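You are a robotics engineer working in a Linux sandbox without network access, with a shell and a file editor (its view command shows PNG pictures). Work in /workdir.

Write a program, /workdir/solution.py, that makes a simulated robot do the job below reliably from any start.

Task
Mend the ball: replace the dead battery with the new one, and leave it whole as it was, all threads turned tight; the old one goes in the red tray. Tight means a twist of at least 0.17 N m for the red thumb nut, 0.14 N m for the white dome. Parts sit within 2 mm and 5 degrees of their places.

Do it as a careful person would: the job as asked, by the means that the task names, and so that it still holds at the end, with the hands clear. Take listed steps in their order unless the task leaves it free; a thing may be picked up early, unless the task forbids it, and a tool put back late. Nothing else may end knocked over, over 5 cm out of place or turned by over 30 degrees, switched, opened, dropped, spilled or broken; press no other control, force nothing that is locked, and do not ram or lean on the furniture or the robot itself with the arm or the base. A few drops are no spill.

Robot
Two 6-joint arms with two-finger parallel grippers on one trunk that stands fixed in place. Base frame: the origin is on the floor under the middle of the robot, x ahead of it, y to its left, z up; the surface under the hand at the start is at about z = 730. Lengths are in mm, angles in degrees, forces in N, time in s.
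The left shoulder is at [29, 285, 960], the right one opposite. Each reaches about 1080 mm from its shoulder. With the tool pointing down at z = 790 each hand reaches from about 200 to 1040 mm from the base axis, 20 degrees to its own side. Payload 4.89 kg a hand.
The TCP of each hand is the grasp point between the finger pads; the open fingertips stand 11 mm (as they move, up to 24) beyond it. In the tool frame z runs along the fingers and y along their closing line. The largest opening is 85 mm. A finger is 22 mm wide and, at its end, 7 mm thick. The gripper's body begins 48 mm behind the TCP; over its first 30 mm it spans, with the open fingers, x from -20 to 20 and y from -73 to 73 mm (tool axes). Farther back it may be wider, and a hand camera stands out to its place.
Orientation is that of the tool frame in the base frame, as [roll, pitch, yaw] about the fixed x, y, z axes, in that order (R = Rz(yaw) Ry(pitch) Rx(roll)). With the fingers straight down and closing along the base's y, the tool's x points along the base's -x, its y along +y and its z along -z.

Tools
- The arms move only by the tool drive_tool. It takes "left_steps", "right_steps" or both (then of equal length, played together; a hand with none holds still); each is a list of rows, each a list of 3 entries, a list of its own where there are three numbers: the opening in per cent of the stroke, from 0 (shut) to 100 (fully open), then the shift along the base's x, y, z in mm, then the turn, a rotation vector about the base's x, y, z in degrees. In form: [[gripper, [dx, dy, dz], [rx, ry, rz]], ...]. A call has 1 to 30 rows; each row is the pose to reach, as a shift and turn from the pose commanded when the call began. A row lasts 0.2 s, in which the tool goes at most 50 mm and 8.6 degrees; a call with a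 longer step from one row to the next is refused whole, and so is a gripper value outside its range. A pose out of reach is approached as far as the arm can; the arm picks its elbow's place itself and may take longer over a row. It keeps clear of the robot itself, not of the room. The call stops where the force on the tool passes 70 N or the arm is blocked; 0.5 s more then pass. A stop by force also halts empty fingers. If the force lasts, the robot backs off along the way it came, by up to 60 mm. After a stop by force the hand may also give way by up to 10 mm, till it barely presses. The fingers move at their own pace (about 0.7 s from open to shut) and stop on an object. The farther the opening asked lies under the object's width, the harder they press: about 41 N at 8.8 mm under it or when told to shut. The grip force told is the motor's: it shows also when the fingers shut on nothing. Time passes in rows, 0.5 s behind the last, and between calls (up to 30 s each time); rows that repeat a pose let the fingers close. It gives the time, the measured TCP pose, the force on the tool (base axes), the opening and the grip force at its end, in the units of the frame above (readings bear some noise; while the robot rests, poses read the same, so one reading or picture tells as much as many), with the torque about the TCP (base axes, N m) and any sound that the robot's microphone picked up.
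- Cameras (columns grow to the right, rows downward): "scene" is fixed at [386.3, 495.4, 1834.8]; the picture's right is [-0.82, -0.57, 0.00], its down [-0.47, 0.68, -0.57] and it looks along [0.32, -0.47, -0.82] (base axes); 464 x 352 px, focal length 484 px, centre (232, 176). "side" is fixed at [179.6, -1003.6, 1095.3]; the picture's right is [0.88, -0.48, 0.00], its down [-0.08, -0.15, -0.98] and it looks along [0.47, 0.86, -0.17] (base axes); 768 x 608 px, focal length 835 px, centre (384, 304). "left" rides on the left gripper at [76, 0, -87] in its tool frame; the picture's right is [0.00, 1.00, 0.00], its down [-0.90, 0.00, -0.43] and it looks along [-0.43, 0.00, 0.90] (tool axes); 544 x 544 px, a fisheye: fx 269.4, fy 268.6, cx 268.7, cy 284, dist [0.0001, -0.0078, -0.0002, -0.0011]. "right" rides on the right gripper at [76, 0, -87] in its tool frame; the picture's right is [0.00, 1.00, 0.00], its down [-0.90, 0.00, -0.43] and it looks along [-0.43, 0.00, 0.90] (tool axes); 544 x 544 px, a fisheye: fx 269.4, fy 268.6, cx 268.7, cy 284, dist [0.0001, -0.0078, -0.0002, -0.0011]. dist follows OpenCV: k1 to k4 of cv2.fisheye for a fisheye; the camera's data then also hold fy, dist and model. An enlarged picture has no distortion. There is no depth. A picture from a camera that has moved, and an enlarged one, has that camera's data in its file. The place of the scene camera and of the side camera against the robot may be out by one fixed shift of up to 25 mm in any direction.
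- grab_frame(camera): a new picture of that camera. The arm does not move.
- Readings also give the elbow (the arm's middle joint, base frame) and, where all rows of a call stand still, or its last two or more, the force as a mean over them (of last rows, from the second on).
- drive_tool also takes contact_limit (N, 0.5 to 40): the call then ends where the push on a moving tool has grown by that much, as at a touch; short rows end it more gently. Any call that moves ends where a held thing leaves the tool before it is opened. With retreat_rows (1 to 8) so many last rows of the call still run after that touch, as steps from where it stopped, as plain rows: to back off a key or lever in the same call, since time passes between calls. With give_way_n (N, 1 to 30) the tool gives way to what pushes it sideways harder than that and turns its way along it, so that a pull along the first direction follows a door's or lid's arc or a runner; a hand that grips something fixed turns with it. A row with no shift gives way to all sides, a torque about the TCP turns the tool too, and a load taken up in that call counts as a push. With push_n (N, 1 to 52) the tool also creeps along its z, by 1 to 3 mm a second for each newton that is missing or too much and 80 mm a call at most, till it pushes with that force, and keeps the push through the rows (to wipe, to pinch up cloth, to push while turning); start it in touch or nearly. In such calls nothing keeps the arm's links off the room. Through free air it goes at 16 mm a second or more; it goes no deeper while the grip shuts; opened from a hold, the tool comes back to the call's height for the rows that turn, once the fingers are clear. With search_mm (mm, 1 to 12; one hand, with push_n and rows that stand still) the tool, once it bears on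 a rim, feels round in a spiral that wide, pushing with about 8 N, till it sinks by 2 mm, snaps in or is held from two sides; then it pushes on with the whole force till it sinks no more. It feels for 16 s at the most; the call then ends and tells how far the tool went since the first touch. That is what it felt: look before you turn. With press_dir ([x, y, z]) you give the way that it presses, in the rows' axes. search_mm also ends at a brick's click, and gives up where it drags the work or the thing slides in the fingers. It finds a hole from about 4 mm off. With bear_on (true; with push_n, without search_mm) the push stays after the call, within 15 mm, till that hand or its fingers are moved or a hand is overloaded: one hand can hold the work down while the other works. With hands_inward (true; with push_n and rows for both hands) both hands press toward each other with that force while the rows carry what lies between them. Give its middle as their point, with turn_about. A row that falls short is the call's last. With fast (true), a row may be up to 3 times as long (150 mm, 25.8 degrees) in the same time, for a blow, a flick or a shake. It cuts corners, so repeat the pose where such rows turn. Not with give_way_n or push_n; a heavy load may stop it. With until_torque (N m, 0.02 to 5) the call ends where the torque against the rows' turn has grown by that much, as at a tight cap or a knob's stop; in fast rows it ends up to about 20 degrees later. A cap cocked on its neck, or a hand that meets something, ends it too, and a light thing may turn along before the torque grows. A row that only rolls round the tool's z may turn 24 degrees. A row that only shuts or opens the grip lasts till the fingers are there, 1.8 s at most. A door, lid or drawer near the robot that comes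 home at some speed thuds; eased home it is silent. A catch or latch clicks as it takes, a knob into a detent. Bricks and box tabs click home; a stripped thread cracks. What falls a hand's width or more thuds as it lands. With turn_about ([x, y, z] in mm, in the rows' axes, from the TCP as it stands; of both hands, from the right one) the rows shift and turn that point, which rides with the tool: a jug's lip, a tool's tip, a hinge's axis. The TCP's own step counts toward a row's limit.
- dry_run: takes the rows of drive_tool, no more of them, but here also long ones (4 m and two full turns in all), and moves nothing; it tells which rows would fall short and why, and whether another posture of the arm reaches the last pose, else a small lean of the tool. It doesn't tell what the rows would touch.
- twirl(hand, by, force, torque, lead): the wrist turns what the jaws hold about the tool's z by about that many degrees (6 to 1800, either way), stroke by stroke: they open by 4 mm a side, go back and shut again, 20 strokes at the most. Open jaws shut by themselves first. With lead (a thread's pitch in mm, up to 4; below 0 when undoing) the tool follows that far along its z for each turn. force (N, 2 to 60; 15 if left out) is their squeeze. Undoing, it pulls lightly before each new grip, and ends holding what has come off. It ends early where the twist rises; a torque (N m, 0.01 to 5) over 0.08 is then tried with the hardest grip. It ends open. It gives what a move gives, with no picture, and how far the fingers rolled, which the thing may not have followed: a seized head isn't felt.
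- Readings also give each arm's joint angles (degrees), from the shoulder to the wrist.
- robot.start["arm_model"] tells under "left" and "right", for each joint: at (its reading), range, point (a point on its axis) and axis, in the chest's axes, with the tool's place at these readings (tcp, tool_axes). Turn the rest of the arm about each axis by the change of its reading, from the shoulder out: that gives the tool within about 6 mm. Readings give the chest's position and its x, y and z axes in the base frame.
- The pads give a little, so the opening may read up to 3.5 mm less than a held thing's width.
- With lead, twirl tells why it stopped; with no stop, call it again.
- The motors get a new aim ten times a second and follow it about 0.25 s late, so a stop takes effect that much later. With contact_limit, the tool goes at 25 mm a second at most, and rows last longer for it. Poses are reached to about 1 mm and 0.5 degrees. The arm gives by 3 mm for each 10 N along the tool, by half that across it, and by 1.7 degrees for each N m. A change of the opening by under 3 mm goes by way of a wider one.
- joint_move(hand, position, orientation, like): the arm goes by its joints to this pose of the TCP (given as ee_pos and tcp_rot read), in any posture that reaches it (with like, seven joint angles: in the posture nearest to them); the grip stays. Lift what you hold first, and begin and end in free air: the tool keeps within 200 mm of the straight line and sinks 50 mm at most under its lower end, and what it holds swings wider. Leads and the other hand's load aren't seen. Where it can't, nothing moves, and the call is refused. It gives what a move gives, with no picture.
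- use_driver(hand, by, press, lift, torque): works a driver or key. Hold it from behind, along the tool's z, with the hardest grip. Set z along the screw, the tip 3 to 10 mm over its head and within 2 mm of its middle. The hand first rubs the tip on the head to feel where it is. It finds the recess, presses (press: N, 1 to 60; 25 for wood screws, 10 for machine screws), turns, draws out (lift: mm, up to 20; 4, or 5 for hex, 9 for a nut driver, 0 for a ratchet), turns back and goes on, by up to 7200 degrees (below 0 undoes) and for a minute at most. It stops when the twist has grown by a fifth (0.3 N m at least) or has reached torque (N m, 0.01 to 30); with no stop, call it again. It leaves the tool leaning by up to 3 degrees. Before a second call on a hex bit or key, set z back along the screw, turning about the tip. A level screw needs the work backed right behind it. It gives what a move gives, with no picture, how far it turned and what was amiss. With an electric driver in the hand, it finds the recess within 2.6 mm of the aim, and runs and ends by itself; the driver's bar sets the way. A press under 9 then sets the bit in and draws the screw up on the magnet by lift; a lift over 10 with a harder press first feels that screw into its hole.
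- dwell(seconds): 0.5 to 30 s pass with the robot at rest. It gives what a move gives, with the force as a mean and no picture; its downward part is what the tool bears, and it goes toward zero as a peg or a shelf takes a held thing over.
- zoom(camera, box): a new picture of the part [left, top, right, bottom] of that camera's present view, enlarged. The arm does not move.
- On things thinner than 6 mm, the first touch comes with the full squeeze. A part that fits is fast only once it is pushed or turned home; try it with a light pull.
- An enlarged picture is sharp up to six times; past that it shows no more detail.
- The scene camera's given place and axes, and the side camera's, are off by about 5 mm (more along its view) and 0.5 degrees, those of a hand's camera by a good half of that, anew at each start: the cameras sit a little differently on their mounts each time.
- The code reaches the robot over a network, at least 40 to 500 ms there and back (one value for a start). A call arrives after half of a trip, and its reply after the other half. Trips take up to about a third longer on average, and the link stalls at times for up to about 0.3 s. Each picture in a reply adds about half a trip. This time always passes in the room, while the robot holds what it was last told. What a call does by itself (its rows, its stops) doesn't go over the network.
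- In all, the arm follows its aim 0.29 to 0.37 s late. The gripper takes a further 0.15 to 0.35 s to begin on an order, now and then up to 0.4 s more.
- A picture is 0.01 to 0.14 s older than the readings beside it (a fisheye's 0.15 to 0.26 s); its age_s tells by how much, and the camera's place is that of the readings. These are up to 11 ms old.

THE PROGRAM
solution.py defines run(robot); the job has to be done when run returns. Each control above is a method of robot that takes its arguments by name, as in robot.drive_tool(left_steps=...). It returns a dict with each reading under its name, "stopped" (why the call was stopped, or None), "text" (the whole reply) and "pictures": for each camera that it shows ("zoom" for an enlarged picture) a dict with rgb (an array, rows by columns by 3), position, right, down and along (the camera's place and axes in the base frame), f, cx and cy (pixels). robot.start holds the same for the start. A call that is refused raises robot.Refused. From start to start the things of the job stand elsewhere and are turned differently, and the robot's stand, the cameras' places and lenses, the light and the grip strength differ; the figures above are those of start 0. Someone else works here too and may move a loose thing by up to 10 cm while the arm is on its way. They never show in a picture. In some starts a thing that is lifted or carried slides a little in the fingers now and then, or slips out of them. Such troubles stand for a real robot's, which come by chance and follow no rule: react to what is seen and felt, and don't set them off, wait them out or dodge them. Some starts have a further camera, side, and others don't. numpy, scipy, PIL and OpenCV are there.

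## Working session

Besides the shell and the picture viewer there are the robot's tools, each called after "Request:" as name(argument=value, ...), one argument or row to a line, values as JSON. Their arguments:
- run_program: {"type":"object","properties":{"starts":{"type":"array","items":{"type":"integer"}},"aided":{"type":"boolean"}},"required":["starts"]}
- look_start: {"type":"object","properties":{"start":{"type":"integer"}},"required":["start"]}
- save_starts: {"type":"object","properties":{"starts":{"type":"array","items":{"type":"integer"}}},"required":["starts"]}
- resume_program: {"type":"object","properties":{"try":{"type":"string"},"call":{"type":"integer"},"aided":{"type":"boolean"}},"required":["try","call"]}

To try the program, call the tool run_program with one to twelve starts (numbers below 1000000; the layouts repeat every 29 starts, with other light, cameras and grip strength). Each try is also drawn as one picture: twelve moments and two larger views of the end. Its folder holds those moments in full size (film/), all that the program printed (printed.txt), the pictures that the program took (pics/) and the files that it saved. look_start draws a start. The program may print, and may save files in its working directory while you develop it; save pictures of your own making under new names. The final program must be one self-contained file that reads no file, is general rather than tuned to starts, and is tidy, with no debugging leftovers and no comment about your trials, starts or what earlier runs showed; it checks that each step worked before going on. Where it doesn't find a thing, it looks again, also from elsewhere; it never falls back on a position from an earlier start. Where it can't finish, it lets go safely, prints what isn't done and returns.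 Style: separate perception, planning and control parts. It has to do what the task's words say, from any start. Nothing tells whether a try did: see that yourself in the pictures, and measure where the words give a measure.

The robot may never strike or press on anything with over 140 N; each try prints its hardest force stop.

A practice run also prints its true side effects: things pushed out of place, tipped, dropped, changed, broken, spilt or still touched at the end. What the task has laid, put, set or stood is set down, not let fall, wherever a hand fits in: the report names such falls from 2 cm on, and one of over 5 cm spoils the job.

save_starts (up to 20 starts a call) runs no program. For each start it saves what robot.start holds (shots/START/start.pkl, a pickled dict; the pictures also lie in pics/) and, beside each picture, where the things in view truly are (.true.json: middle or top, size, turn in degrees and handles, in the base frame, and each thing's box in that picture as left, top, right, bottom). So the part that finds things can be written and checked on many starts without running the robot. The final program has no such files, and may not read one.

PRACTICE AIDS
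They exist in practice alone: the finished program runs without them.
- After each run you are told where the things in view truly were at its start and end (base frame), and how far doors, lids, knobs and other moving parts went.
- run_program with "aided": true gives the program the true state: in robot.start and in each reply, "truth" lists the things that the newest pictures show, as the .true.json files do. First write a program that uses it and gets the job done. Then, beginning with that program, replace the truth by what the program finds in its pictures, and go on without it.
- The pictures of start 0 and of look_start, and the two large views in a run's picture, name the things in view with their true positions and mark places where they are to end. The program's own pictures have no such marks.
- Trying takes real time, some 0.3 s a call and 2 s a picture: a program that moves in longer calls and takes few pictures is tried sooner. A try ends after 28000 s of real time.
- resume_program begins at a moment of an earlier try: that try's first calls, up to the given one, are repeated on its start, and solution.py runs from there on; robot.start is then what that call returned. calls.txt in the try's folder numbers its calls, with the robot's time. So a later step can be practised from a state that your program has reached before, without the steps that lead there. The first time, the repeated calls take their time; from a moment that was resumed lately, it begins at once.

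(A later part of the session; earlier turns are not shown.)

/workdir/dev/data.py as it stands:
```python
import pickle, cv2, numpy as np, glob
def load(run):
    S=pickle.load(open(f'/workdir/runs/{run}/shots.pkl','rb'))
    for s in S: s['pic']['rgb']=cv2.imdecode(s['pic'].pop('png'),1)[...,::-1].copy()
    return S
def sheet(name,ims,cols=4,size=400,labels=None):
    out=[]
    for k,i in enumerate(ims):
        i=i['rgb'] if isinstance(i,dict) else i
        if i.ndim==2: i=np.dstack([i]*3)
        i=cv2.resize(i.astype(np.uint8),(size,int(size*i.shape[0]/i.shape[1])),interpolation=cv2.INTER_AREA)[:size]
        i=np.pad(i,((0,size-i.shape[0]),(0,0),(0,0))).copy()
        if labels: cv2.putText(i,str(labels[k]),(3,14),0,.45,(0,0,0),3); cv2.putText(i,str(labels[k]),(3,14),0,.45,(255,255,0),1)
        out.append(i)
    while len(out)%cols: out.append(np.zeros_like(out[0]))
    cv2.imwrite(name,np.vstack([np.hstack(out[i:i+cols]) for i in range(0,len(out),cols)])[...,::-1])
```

Request:
run_program(
  starts=[302,141,142,143,144,146],
  aided=true,
)

```text
start 302: the program ran to its end; ended at 1205 s after 435 calls; force stops 0; side effects: none; picture: runs/044_start302/film.png
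truly, at the start (base frame, mm): new battery middle [663.0, 53.0, 744.0], turned -119.0 degrees; white dome middle [821.0, 90.0, 836.0], turned -90.0 degrees; ball scrap top [821.0, -90.0, 734.0], turned -90.0 degrees; blue blade fuse middle [610.0, -318.0, 749.0], turned 0.0 degrees; grey terminal plug middle [662.0, -318.0, 748.0], turned -90.0 degrees; green terminal plug middle [608.0, -372.0, 748.0], turned -90.0 degrees; plug-in relay middle [718.0, -318.0, 752.0], turned 0.0 degrees; round buzzer middle [664.0, -372.0, 749.0], turned -90.0 degrees; blue plug middle [651.0, 469.0, 736.0], turned 90.0 degrees; kitting plate middle [691.0, -345.0, 738.0], turned -90.0 degrees; yellow plug middle [696.0, 459.0, 736.0], turned 90.0 degrees; red blade fuse middle [718.0, -372.0, 749.0], turned 0.0 degrees; grey plug middle [741.0, 474.0, 736.0], turned -90.0 degrees; radio controller middle [773.0, -345.0, 747.0], turned -90.0 degrees
truly, at the end (base frame, mm): new battery middle [793.0, 91.0, 805.0], turned -91.0 degrees; electronics deck middle [821.0, 90.0, 828.0], turned -92.0 degrees; red thumb nut middle [821.0, 90.0, 842.0], turned -121.0 degrees; white dome middle [821.0, 90.0, 836.0], turned -100.0 degrees; dead battery middle [820.0, -89.0, 748.0], turned 90.0 degrees; ball scrap top [821.0, -90.0, 734.0], turned -90.0 degrees; green terminal plug middle [608.0, -372.0, 748.0], turned -90.0 degrees; blue blade fuse middle [610.0, -318.0, 749.0], turned 0.0 degrees; round buzzer middle [664.0, -372.0, 749.0], turned -90.0 degrees; blue plug middle [651.0, 469.0, 736.0], turned 90.0 degrees; grey terminal plug middle [662.0, -318.0, 748.0], turned -90.0 degrees; red blade fuse middle [718.0, -372.0, 749.0], turned 0.0 degrees; yellow plug middle [696.0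, 459.0, 736.0], turned 90.0 degrees; kitting plate middle [691.0, -345.0, 738.0], turned -90.0 degrees; plug-in relay middle [718.0, -318.0, 752.0], turned 0.0 degrees; grey plug middle [741.0, 474.0, 736.0], turned -90.0 degrees
The red thumb nut is turned tight with 0.40 N m.
The white dome is turned tight with 0.21 N m.
The ball is mended.

start 141: the program ran to its end; ended at 329 s after 111 calls; force stops 1, the hardest at 75 N; side effects: none; picture: runs/044_start141/film.png
truly, at the start (base frame, mm): new battery middle [769.0, 138.0, 744.0], turned 52.0 degrees; white dome middle [871.0, 90.0, 836.0], turned -90.0 degrees; ball scrap top [871.0, -90.0, 734.0], turned -90.0 degrees; blue blade fuse middle [660.0, -318.0, 749.0], turned 0.0 degrees; blue plug middle [701.0, 469.0, 736.0], turned 90.0 degrees; yellow plug middle [746.0, 459.0, 736.0], turned 90.0 degrees; grey terminal plug middle [712.0, -318.0, 748.0], turned -90.0 degrees; green terminal plug middle [658.0, -372.0, 748.0], turned -90.0 degrees
truly, at the end (base frame, mm): new battery middle [769.0, 138.0, 744.0], turned 52.0 degrees; electronics deck middle [871.0, 90.0, 828.0], turned -89.0 degrees; red thumb nut middle [871.0, 90.0, 842.0], turned -89.0 degrees; white dome middle [931.0, 452.0, 766.0], turned 28.0 degrees; dead battery middle [843.0, 89.0, 805.0], turned -88.0 degrees; ball scrap top [871.0, -90.0, 734.0], turned -90.0 degrees; green terminal plug middle [658.0, -372.0, 748.0], turned -90.0 degrees; blue blade fuse middle [660.0, -318.0, 749.0], turned 0.0 degrees; round buzzer middle [714.0, -372.0, 749.0], turned -90.0 degrees; blue plug middle [701.0, 469.0, 736.0], turned 90.0 degrees; grey terminal plug middle [712.0, -318.0, 748.0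], turned -90.0 degrees; yellow plug middle [746.0, 459.0, 736.0], turned 90.0 degrees; red blade fuse middle [768.0, -372.0, 749.0], turned 0.0 degrees; kitting plate middle [741.0, -345.0, 738.0], turned -90.0 degrees; plug-in relay middle [768.0, -318.0, 752.0], turned 0.0 degrees; grey plug middle [791.0, 474.0, 736.0], turned -90.0 degrees
Trying again: stopped in row 17 (left hand): the force on the tool passed its limit at 75 N (the readings are from after the stop); the commanded pose is now the measured one.
Stopped: collected.
Not done: take off the white dome, take off the red thumb nut, take off the deck, put the dead battery in the tray, fit the new battery, fit the deck, fit the red thumb nut, fit the white dome, see that the dead battery lies in the tray.

start 142: the program ran to its end; ended at 299 s after 106 calls; force stops 0; side effects: none; picture: runs/044_start142/film.png
truly, at the start (base frame, mm): new battery middle [712.0, 145.0, 744.0], turned -130.0 degrees; white dome middle [821.0, -10.0, 836.0], turned -90.0 degrees; ball scrap top [821.0, -190.0, 734.0], turned -90.0 degrees; blue plug middle [651.0, 369.0, 736.0], turned 90.0 degrees; yellow plug middle [696.0, 359.0, 736.0], turned 90.0 degrees; grey plug middle [741.0, 374.0, 736.0], turned -90.0 degrees; green plug middle [786.0, 363.0, 736.0], turned 90.0 degrees; blue blade fuse middle [610.0, -418.0, 749.0], turned 0.0 degrees; grey terminal plug middle [663.0, -418.0, 748.0], turned -90.0 degrees; plug-in relay middle [718.0, -418.0, 752.0], turned 0.0 degrees; green terminal plug middle [609.0, -472.0, 748.0], turned -90.0 degrees; round buzzer middle [664.0, -472.0, 749.0], turned -90.0 degrees; kitting plate middle [691.0, -445.0, 738.0], turned -90.0 degrees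; red blade fuse middle [718.0, -472.0, 749.0], turned 0.0 degrees; radio controller middle [773.0, -445.0, 747.0], turned -90.0 degrees; red tray middle [821.0, -190.0, 744.0], turned -90.0 degrees
truly, at the end (base frame, mm): new battery middle [712.0, 145.0, 744.0], turned -130.0 degrees; electronics deck middle [821.0, -10.0, 828.0], turned -88.0 degrees; red thumb nut middle [821.0, -10.0, 842.0], turned -88.0 degrees; white dome middle [673.0, -114.0, 766.0], turned 15.0 degrees; dead battery middle [793.0, -10.0, 805.0], turned -88.0 degrees; ball scrap top [821.0, -190.0, 734.0], turned -90.0 degrees; blue blade fuse middle [610.0, -418.0, 749.0], turned 0.0 degrees; green terminal plug middle [609.0, -472.0, 748.0], turned -90.0 degrees; grey terminal plug middle [663.0, -418.0, 748.0], turned -90.0 degrees; round buzzer middle [664.0, -472.0, 749.0], turned -90.0 degrees; blue plug middle [651.0, 369.0, 736.0], turned 90.0 degrees; plug-in relay middle [718.0, -418.0, 752.0], turned 0.0 degrees; kitting plate middle [691.0, -445.0, 738.0], turned -90.0 degrees; yellow plug middle [696.0, 359.0, 736.0], turned 90.0 degrees; red blade fuse middle [718.0, -472.0, 749.0], turned 0.0 degrees; grey plug middle [741.0, 374.0, 736.0], turned -90.0 degrees
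Trying again: tipped the dome.
Stopped: collected.
Not done: take off the white dome, take off the red thumb nut, take off the deck, put the dead battery in the tray, fit the new battery, fit the deck, fit the red thumb nut, fit the white dome, see that the dead battery lies in the tray.

start 143: the program ran to its end; ended at 292 s after 104 calls; force stops 0; side effects: none; picture: runs/044_start143/film.png
truly, at the start (base frame, mm): new battery middle [734.0, 162.0, 744.0], turned 86.0 degrees; white dome middle [771.0, -10.0, 836.0], turned -90.0 degrees; ball scrap top [771.0, -190.0, 734.0], turned -90.0 degrees; blue plug middle [601.0, 369.0, 736.0], turned 90.0 degrees; yellow plug middle [646.0, 359.0, 736.0], turned 90.0 degrees; grey plug middle [691.0, 374.0, 736.0], turned -90.0 degrees; green plug middle [736.0, 363.0, 736.0], turned 90.0 degrees; blue blade fuse middle [560.0, -418.0, 749.0], turned 0.0 degrees; grey terminal plug middle [612.0, -418.0, 748.0], turned -90.0 degrees; red tray middle [771.0, -190.0, 744.0], turned -90.0 degrees; ball robot middle [771.0, -10.0, 790.0], turned -90.0 degrees
truly, at the end (base frame, mm): new battery middle [734.0, 162.0, 744.0], turned 86.0 degrees; electronics deck middle [771.0, -10.0, 828.0], turned -89.0 degrees; red thumb nut middle [771.0, -10.0, 842.0], turned -88.0 degrees; white dome middle [626.0, -126.0, 766.0], turned 26.0 degrees; dead battery middle [743.0, -11.0, 805.0], turned -89.0 degrees; ball scrap top [771.0, -190.0, 734.0], turned -90.0 degrees; blue blade fuse middle [560.0, -418.0, 749.0], turned 0.0 degrees; green terminal plug middle [558.0, -472.0, 748.0], turned -90.0 degrees; grey terminal plug middle [612.0, -418.0, 748.0], turned -90.0 degrees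; round buzzer middle [614.0, -472.0, 749.0], turned -90.0 degrees; blue plug middle [601.0, 369.0, 736.0], turned 90.0 degrees; plug-in relay middle [668.0, -418.0, 752.0], turned 0.0 degrees; red blade fuse middle [668.0, -472.0, 749.0], turned 0.0 degrees; kitting plate middle [641.0, -445.0, 738.0], turned -90.0 degrees; yellow plug middle [646.0, 359.0, 736.0], turned 90.0 degrees; grey plug middle [691.0, 374.0, 736.0], turned -90.0 degrees
Trying again: tipped the dome.
Stopped: collected.
Not done: take off the white dome, take off the red thumb nut, take off the deck, put the dead battery in the tray, fit the new battery, fit the deck, fit the red thumb nut, fit the white dome, see that the dead battery lies in the tray.

start 144: the program ran to its end; ended at 297 s after 105 calls; force stops 0; side effects: none; picture: runs/044_start144/film.png
truly, at the start (base frame, mm): new battery middle [868.0, 274.0, 744.0], turned -151.0 degrees; white dome middle [821.0, 90.0, 836.0], turned -90.0 degrees; ball scrap top [821.0, -90.0, 734.0], turned -90.0 degrees; blue blade fuse middle [610.0, -318.0, 749.0], turned 0.0 degrees; grey terminal plug middle [662.0, -318.0, 748.0], turned -90.0 degrees; green terminal plug middle [608.0, -372.0, 748.0], turned -90.0 degrees; plug-in relay middle [718.0, -318.0, 752.0], turned 0.0 degrees; round buzzer middle [664.0, -372.0, 749.0], turned -90.0 degrees; kitting plate middle [691.0, -345.0, 738.0], turned -90.0 degrees; red blade fuse middle [718.0, -372.0, 749.0], turned 0.0 degrees; radio controller middle [773.0, -345.0, 747.0], turned -90.0 degrees; red tray middle [821.0, -90.0, 744.0], turned -90.0 degrees; blue plug middle [651.0, 469.0, 736.0], turned 90.0 degrees; yellow plug middle [696.0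, 459.0, 736.0], turned 90.0 degrees
truly, at the end (base frame, mm): new battery middle [868.0, 274.0, 744.0], turned -151.0 degrees; electronics deck middle [821.0, 90.0, 828.0], turned -89.0 degrees; red thumb nut middle [821.0, 90.0, 842.0], turned -88.0 degrees; white dome middle [699.0, 216.0, 766.0], turned 160.0 degrees; dead battery middle [793.0, 89.0, 805.0], turned -88.0 degrees; ball scrap top [821.0, -90.0, 734.0], turned -90.0 degrees; green terminal plug middle [608.0, -372.0, 748.0], turned -90.0 degrees; blue blade fuse middle [610.0, -318.0, 749.0], turned 0.0 degrees; round buzzer middle [664.0, -372.0, 749.0], turned -90.0 degrees; blue plug middle [651.0, 469.0, 736.0], turned 90.0 degrees; grey terminal plug middle [662.0, -318.0, 748.0], turned -90.0 degrees; yellow plug middle [696.0, 459.0, 736.0], turned 90.0 degrees; red blade fuse middle [718.0, -372.0, 749.0], turned 0.0 degrees; kitting plate middle [691.0, -345.0, 738.0], turned -90.0 degrees; plug-in relay middle [718.0, -318.0, 752.0], turned 0.0 degrees; grey plug middle [741.0, 474.0, 736.0], turned -90.0 degrees
Trying again: tipped the dome.
Stopped: collected.
Not done: take off the white dome, take off the red thumb nut, take off the deck, put the dead battery in the tray, fit the new battery, fit the deck, fit the red thumb nut, fit the white dome, see that the dead battery lies in the tray.

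start 146: the program ran to its end; ended at 284 s after 103 calls; force stops 0; side effects: none; picture: runs/044_start146/film.png
truly, at the start (base frame, mm): new battery middle [696.0, 229.0, 744.0], turned 46.0 degrees; white dome middle [771.0, 40.0, 836.0], turned -90.0 degrees; ball scrap top [771.0, -140.0, 734.0], turned -90.0 degrees; blue blade fuse middle [560.0, -368.0, 749.0], turned 0.0 degrees; grey terminal plug middle [612.0, -368.0, 748.0], turned -90.0 degrees; plug-in relay middle [668.0, -368.0, 752.0], turned 0.0 degrees; red tray middle [771.0, -140.0, 744.0], turned -90.0 degrees; blue plug middle [601.0, 419.0, 736.0], turned 90.0 degrees; green terminal plug middle [558.0, -422.0, 748.0], turned -90.0 degrees; round buzzer middle [614.0, -422.0, 749.0], turned -90.0 degrees; yellow plug middle [646.0, 409.0, 736.0], turned 90.0 degrees; kitting plate middle [641.0, -395.0, 738.0], turned -90.0 degrees; ball robot middle [771.0, 40.0, 790.0], turned -90.0 degrees; red blade fuse middle [668.0, -422.0, 749.0], turned 0.0 degrees; radio controller middle [723.0, -395.0, 747.0], turned -90.0 degrees
truly, at the end (base frame, mm): new battery middle [696.0, 229.0, 744.0], turned 46.0 degrees; electronics deck middle [771.0, 40.0, 828.0], turned -89.0 degrees; red thumb nut middle [771.0, 40.0, 842.0], turned -89.0 degrees; white dome middle [795.0, 253.0, 766.0], turned 30.0 degrees; dead battery middle [743.0, 39.0, 805.0], turned -89.0 degrees; green terminal plug middle [558.0, -422.0, 748.0], turned -90.0 degrees; blue blade fuse middle [560.0, -368.0, 749.0], turned 0.0 degrees; round buzzer middle [614.0, -422.0, 749.0], turned -90.0 degrees; grey terminal plug middle [612.0, -368.0, 748.0], turned -90.0 degrees; blue plug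 middle [601.0, 419.0, 736.0], turned 90.0 degrees; red blade fuse middle [668.0, -422.0, 749.0], turned 0.0 degrees; plug-in relay middle [668.0, -368.0, 752.0], turned 0.0 degrees; yellow plug middle [646.0, 409.0, 736.0], turned 90.0 degrees; kitting plate middle [641.0, -395.0, 738.0], turned -90.0 degrees; grey plug middle [691.0, 424.0, 736.0], turned -90.0 degrees; radio controller middle [723.0, -395.0, 747.0], turned -90.0 degrees
Trying again: tipped the dome.
Stopped: collected.
Not done: take off the white dome, take off the red thumb nut, take off the deck, put the dead battery in the tray, fit the new battery, fit the deck, fit the red thumb nut, fit the white dome, see that the dead battery lies in the tray.
```

```bash
cd /workdir; for s in 141 142 143 144 146; do echo == $s; grep -E "TIP|STOP|TRUTH|MOVED|measure white|SHORT" runs/044_start$s/log.txt | cut -c1-420; done; cat dev/show.py; cat dev/survey_eval.py | head -30; ls runs/044_start141/film
```

```text
== 141
[54 121s]     measure white dome [23, 24] q 0.71 rough off [ 0.  -0.   0.2] [870.9  90.  835.7] err [-0.1  0.  -0.3] yaw 0.0 tilt 0.1/0
[60 170s]   STOP twirl it has come off its thread and is still held []
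[66 179s] TIP at [ 71.  346.   70.7] [923.  477.1 811.8   0.   76.  114.8]
[68 193s]   SHORT [ 1.2  0.1 10.7  3.3  3.3  2.4] [923.  477.1 826.8   0.   76.  114.8]
[70 196s]   MOVED white dome [944.0, 435.0, 834.0] 23.0 -> [931.0, 452.0, 766.0] 28.0 129
[71 200s]   STOP drive_tool stopped in row 17 (left hand): the force on the tool passed its limit at 75 N (the readings are from after the stop); the commanded pose is now the measured one []
[97 274s] TRUTH {'name': 'white dome', 'centre': [931.0, 452.0, 766.0], 'size': [121.0, 121.0, 74.0], 'yaw': 28.0, 'tilt': 129, 'foot_top_z': [685.0, 846.0]}
[103 293s]     measure white dome [37, 38] q 0.05 rough off [-4.4 -2.   4.1] [943.4 448.  761.9] err [12.4 -4.  -4.1] yaw 0.0 tilt 9.0/129
[107 311s]     measure white dome [39, 40] q 0.21 rough off [-39.  -20.6 -41.1] [958.  482.6 807.1] err [27.  30.6 41.1] yaw 0.0 tilt 96.6/129
== 142
[8 11s]   SHORT [1.9 5.  0.4 0.2 0.1 0.1] [ 510.  -419.9 1020.     0.     0.     0. ]
[9 17s]   SHORT [2.9 3.8 1.2 0.  0.2 0. ] [816.7 -10.2 916.    0.    0.  134.5]
[12 21s]   SHORT [1.4 5.4 0.7 0.2 0.1 0.1] [824.   29.1 926.    0.    0.   79.5]
[27 57s]   SHORT [3.1 0.7 0.6 0.1 0.1 0. ] [821.   -9.6 915.8   0.    0.   94.4]
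[53 116s]     measure white dome [22, 23] q 0.74 rough off [-0.   0.3  0.2] [821.   -9.9 835.6] err [-0.   0.1 -0.4] yaw 0.0 tilt 0.1/0
[59 164s]   STOP twirl it has come off its thread and is still held []
[65 172s] TIP at [-151.  -114.4   70.7] [658.  -80.4 811.7   0.   76.  105.3]
[69 186s]   MOVED white dome [670.0, -123.0, 800.0] 11.0 -> [673.0, -114.0, 766.0] 15.0 129
[81 217s]   SHORT [1.9 0.2 3.  0.1 0.2 0.3] [ 510.  -419.9 1020.     0.     0.     0. ]
[95 257s] TRUTH {'name': 'white dome', 'centre': [673.0, -114.0, 766.0], 'size': [121.0, 121.0, 74.0], 'yaw': 15.0, 'tilt': 129, 'foot_top_z': [685.0, 846.0]}
[99 267s]     measure white dome [36, 37] q 0.12 rough off [ 37.9   6.2 -45.3] [ 643.1 -126.2  811.3] err [-29.9 -12.2  45.3] yaw 0.0 tilt 9.7/129
[103 284s]     measure white dome [38, 39] q 0.35 rough off [  2.6  13.9 -42.4] [ 658.4 -117.9  808.4] err [-14.6  -3.9  42.4] yaw 0.0 tilt 57.2/129
== 143
[52 113s]     measure white dome [22, 23] q 0.80 rough off [0.  0.3 0.4] [770.9 -10.2 835.4] err [-0.1 -0.2 -0.6] yaw 0.0 tilt 0.0/0
[58 162s]   STOP twirl it has come off its thread and is still held []
[64 170s] TIP at [-144.9 -126.    70.7] [603.5 -96.7 811.7   0.   76.  119.8]
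[68 185s]   MOVED white dome [626.0, -136.0, 800.0] 26.0 -> [627.0, -126.0, 766.0] 26.0 129
[93 248s] TRUTH {'name': 'white dome', 'centre': [626.0, -126.0, 766.0], 'size': [121.0, 121.0, 74.0], 'yaw': 26.0, 'tilt': 129, 'foot_top_z': [685.0, 846.0]}
[97 258s]     measure white dome [36, 37] q 0.08 rough off [ 31.4   9.2 -36.2] [ 602.6 -141.2  802.2] err [-23.4 -15.2  36.2] yaw 0.0 tilt 22.9/129
[101 277s]     measure white dome [38, 39] q 0.36 rough off [ -1.4  14.4 -42.8] [ 615.4 -130.4  808.8] err [-10.6  -4.4  42.8] yaw 0.0 tilt 55.4/129
== 144
[52 114s]     measure white dome [22, 23] q 0.79 rough off [-0.1  0.2  0.2] [821.1  90.  835.5] err [ 0.1  0.  -0.5] yaw 0.0 tilt 0.1/0
[58 163s]   STOP twirl it has come off its thread and is still held []
[64 171s] TIP at [-123.   133.8   70.7] [ 681.4  181.9  811.6    0.    76.  -111.5]
[69 190s]   MOVED white dome [698.0, 224.0, 800.0] 162.0 -> [699.0, 216.0, 766.0] 160.0 129
[91 247s]   SHORT [2.6 0.7 1.1 0.2 0.  0.2] [ 509.9  420.  1020.     0.     0.     0. ]
[93 252s] TRUTH {'name': 'white dome', 'centre': [699.0, 216.0, 766.0], 'size': [121.0, 121.0, 74.0], 'yaw': 160.0, 'tilt': 129, 'foot_top_z': [685.0, 846.0]}
[98 266s]     measure white dome [36, 37] q 0.34 rough off [ 12.7  -0.8 -13.1] [694.3 210.8 779.1] err [-4.7 -5.2 13.1] yaw 0.0 tilt 105.4/129
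[102 282s]     measure white dome [38, 39] q 0.17 rough off [ -0.3 -14.4 -37.5] [687.3 240.4 803.5] err [-11.7  24.4  37.5] yaw 0.0 tilt 43.9/129
== 146
[51 109s]     measure white dome [22, 23] q 0.78 rough off [ 0.3 -0.   0. ] [770.9  40.1 835.6] err [-0.1  0.1 -0.4] yaw 0.0 tilt 0.1/0
[57 157s]   STOP twirl it has come off its thread and is still held []
[63 164s] TIP at [ 30.8 207.9  70.7] [780.4 287.7 811.5   0.   76.  118.6]
[67 180s]   MOVED white dome [803.0, 248.0, 801.0] 33.0 -> [795.0, 253.0, 766.0] 30.0 129
[91 237s] TRUTH {'name': 'white dome', 'centre': [795.0, 253.0, 766.0], 'size': [121.0, 121.0, 74.0], 'yaw': 30.0, 'tilt': 129, 'foot_top_z': [685.0, 846.0]}
[96 252s]     measure white dome [36, 37] q 0.31 rough off [  8.   -6.4 -44.1] [795.  253.4 810.1] err [ 0.   0.4 44.1] yaw 0.0 tilt 53.6/129
[100 268s]     measure white dome [38, 39] q 0.30 rough off [-19.6   4.6 -42.8] [802.6 258.4 808.8] err [ 7.6  5.4 42.8] yaw 0.0 tilt 55.3/129
"""show.py run pic...: pictures with the fitted outlines -> /tmp/v/o.png"""
import sys
exec(open('/workdir/dev/load.py').read())
ims=[]; D=None
for a in sys.argv[1:]:
    if 'start' in a: D=Dump(a); continue
    i=int(a); p=D.pic(i); ev=[e for e in D.events if i in e['pics']]
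    im=draw(p,THINGS[ev[-1]['thing']],ev[-1]['place']) if ev else p.rgb.copy()
    im=cv2.resize(im,(400,400)); cv2.putText(im,f"{D.run[-2:]}:{i} {D.shots[i]['tag']}",(4,16),0,.55,(255,255,0),2); ims.append(im)
    print(i,D.shots[i]['tag'],'w',D.shots[i]['width'],middle(D.shots[i]['tool']),Rotation.from_matrix(D.shots[i]['tool'][:3,:3]@DOWN).as_euler('xyz',degrees=True))
while len(ims)%4: ims.append(ims[0]*0)
cv2.imwrite('/tmp/v/o.png',np.vstack([np.hstack(ims[k:k+4]) for k in range(0,len(ims),4)])[...,::-1])
"""replays the survey on all runs' first pictures"""
import sys, json, glob, os, re, pickle, numpy as np
from PIL import Image
src = ''.join(open(f).read() for f in sorted(glob.glob('/workdir/src/*.py')))
exec(src)
def load(path):
    d = json.load(open(path[:-4] + '.json')); d['rgb'] = np.array(Image.open(path).convert('RGB')); return d
def cam(d): return pose(d['position'], Rotation.from_matrix(np.transpose([d[k] for k in ('right', 'down', 'along')])).as_matrix())
def survey_pictures(run):
    pics = []
    for side, sense in (('left', 1), ('right', -1)):
        fs = sorted(glob.glob(f'{run}/pics/0*_{side}.png'))
        if len(fs) < 3: return None
        d = load(fs[2]); tool = tool_at(np.array([620, 170 * sense, 1080, 0, -30, 0]))
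        if np.linalg.norm(np.subtract(d['position'], apply(tool, CAMERA))) > 15: return None
        mount = np.linalg.inv(tool) @ cam(d)
        cast = colour_cast(Picture(d, tool, mount, 85, np.zeros(2)))
        pics.append(Picture(d, tool, mount, 85, cast))
    return pics
def contrast_map(pictures, z):
    spots = lattice(range(450, 1050, 4), range(-450, 450, 4), (z,))
    knob = np.r_[ring(7, 37, 4), ring(0, 33, 1)]
    shell = np.r_[ring(35, 12.5, 6), ring(50, -3, 6)]
    each = []
    for picture in pictures:
        on_knob, on_shell = (picture.project(spots[:, None] + points) for points in (knob, shell))
        ratio = (np.percentile(sample(paleness(picture), on_shell), 30, axis=1) / sample(picture.light, on_knob).max(axis=1))
        each.append(ratio * picture.shows(on_knob[:, -1], 4))
    return spots, np.array(each)
if __name__ == '__main__':
00_0s.png
01_18s.png
02_40s.png
03_52s.png
04_75s.png
05_105s.png
06_123s.png
07_186s.png
08_221s.png
09_246s.png
10_288s.png
11_329s.png
```

View /workdir/runs/044_start141/film.png

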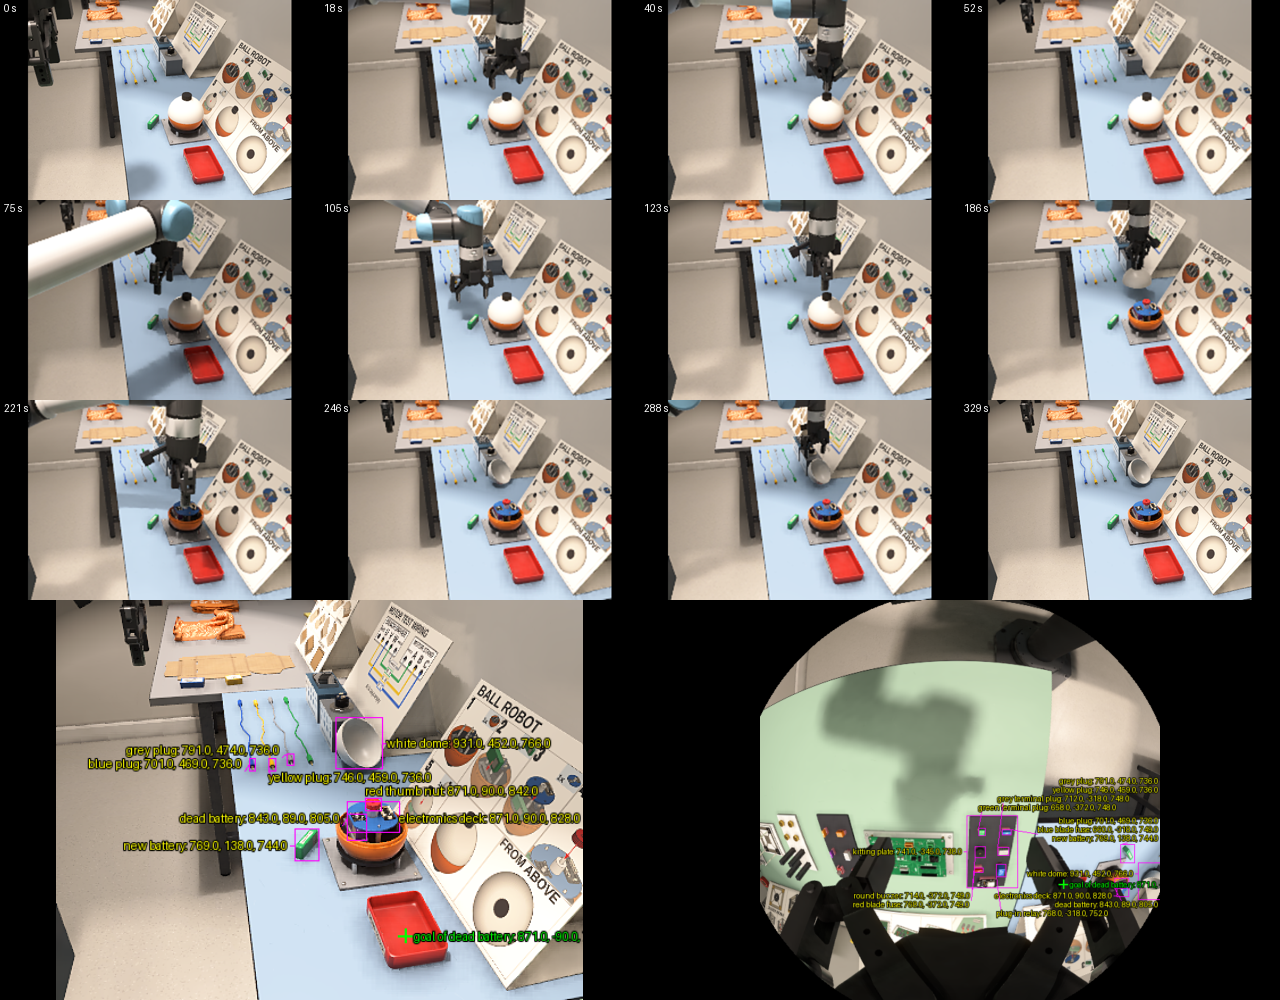

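```bash
cd /workdir; cat dev/load.py; python3 dev/show.py 044_start141 37 38 39 40 044_start142 36 37 38 39 044_start144 36 37 38 39 044_start146 36 37 38 39 | head -3
```

```text
import sys; sys.path.insert(0,'/workdir/dev')
import glob
for _f in sorted(glob.glob('/workdir/src/*.py')): exec(compile(open(_f).read(),_f,'exec'))
from data import load, sheet
np.set_printoptions(precision=2,suppress=True,linewidth=200)
BYNAME={'white dome':DOME,'red thumb nut':NUT,'electronics deck':DECK,'dead battery':DEAD_BATTERY,'new battery':NEW_BATTERY,'red tray':TRAY}
RUNS=['012_start1','012_start4','014_start6','014_start7','014_start8','014_start12','014_start15','014_start20']
def tpose(t): return pose(t['centre'],turn('z',t['yaw']))
def old(run,verbose=False):
    S=load(run); M={}; C={}
    def mk(s):
        side=s['side']; r=s['readings']; d=s['pic']; tool=pose(r[side+'_ee_pos'],turn('xyz',r[side+'_tcp_rot']))
        if side not in M:
            M[side]=np.linalg.inv(tool)@pose(d['position'],Rotation.from_matrix(np.array([d['right'],d['down'],d['along']]).T).as_matrix())
            C[side]=colour_cast(Picture(d,tool,M[side],85,(0,0)))
        p=Picture(d,tool,M[side],r[side+'_gripper_width'],C[side]); p.rgb=d['rgb']; return p
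    for s in S[:2]: mk(s)
    for side in M:
        K=[s for s in S if s['tag']=='calib' and s['side']==side and s['pic'].get('model')!='fisheye']
        if not K: continue
        c=np.array(K[0]['truth']['white dome']['centre'])
        m=fit(KNOB,[mk(s) for s in K],pose(c+[3,-3,0]),np.array([10,10,.2,.01,.01,.01]),reaches=(10,7,4,2,1.5),calibrate=True)
        M[side]=M[side]@nudged(np.eye(4),m.mount_change)
        if verbose: print(run,side,middle(m.place)-c,'q %.2f'%m.quality,m.mount_change,'cast',C[side])
    for s in S: s['mk']=(lambda s=s: mk(s))
    return S
def draw(p,thing,place,im=None):
    im=p.rgb.copy() if im is None else im
    for V,_,face in thing.outlines:
        if face and p.facing(middle(place),face*place[:3,2])<.25: continue
        P,N=outline(p,V,place)
        for b in p.project(apply(place,P)): cv2.circle(im,tuple(int(v) for v in b),2,(0,255,255),-1)
    return im
import pickle
THINGS={t.name:t for t in (DOME,NUT,DECK,DEAD_BATTERY,NEW_BATTERY,TRAY,KNOB)}
TRUE={'deck':'electronics deck','knob':'white dome'}
class Dump:
    def __init__(s,run):
        s.run=run; d=pickle.load(open(f'/workdir/runs/{run}/dump.pkl','rb')); s.shots,s.events,s.scene=d['shots'],d['events'],d['scene']
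    def pic(s,i):
        h=s.shots[i]; d=dict(h['pic']); d['rgb']=cv2.imdecode(d['png'],1)[...,::-1].copy()
        p=Picture(d,h['tool'],h['mount'],h['width'],h['cast']); p.rgb=d['rgb']; return p
    def truth(s,i,name): return s.shots[i]['truth'].get(TRUE.get(name,name))
    def overlay(s,e,place=None): return [draw(s.pic(i),THINGS[e['thing']],e['place'] if place is None else place) for i in e['pics']]
    def event(s,i): return [e for e in s.events if i in e['pics']][-1]
    def grid(s):
        g=s.scene; return np.dstack([g['bare']*255,g['ground']*120,g['surroundings']])[::-1,::-1].astype(np.uint8)
37 inspect white dome w 85.3 [928.4 468.6 858.4] [ -0.3  -0.1 -64.2]
38 inspect white dome w 85.3 [916.6 435.2 858.3] [ 0.1  0.1 25.4]
39 inspect white dome w 85.3 [920.1 487.5 857.8] [ -0.2   0.  -93.3]
```

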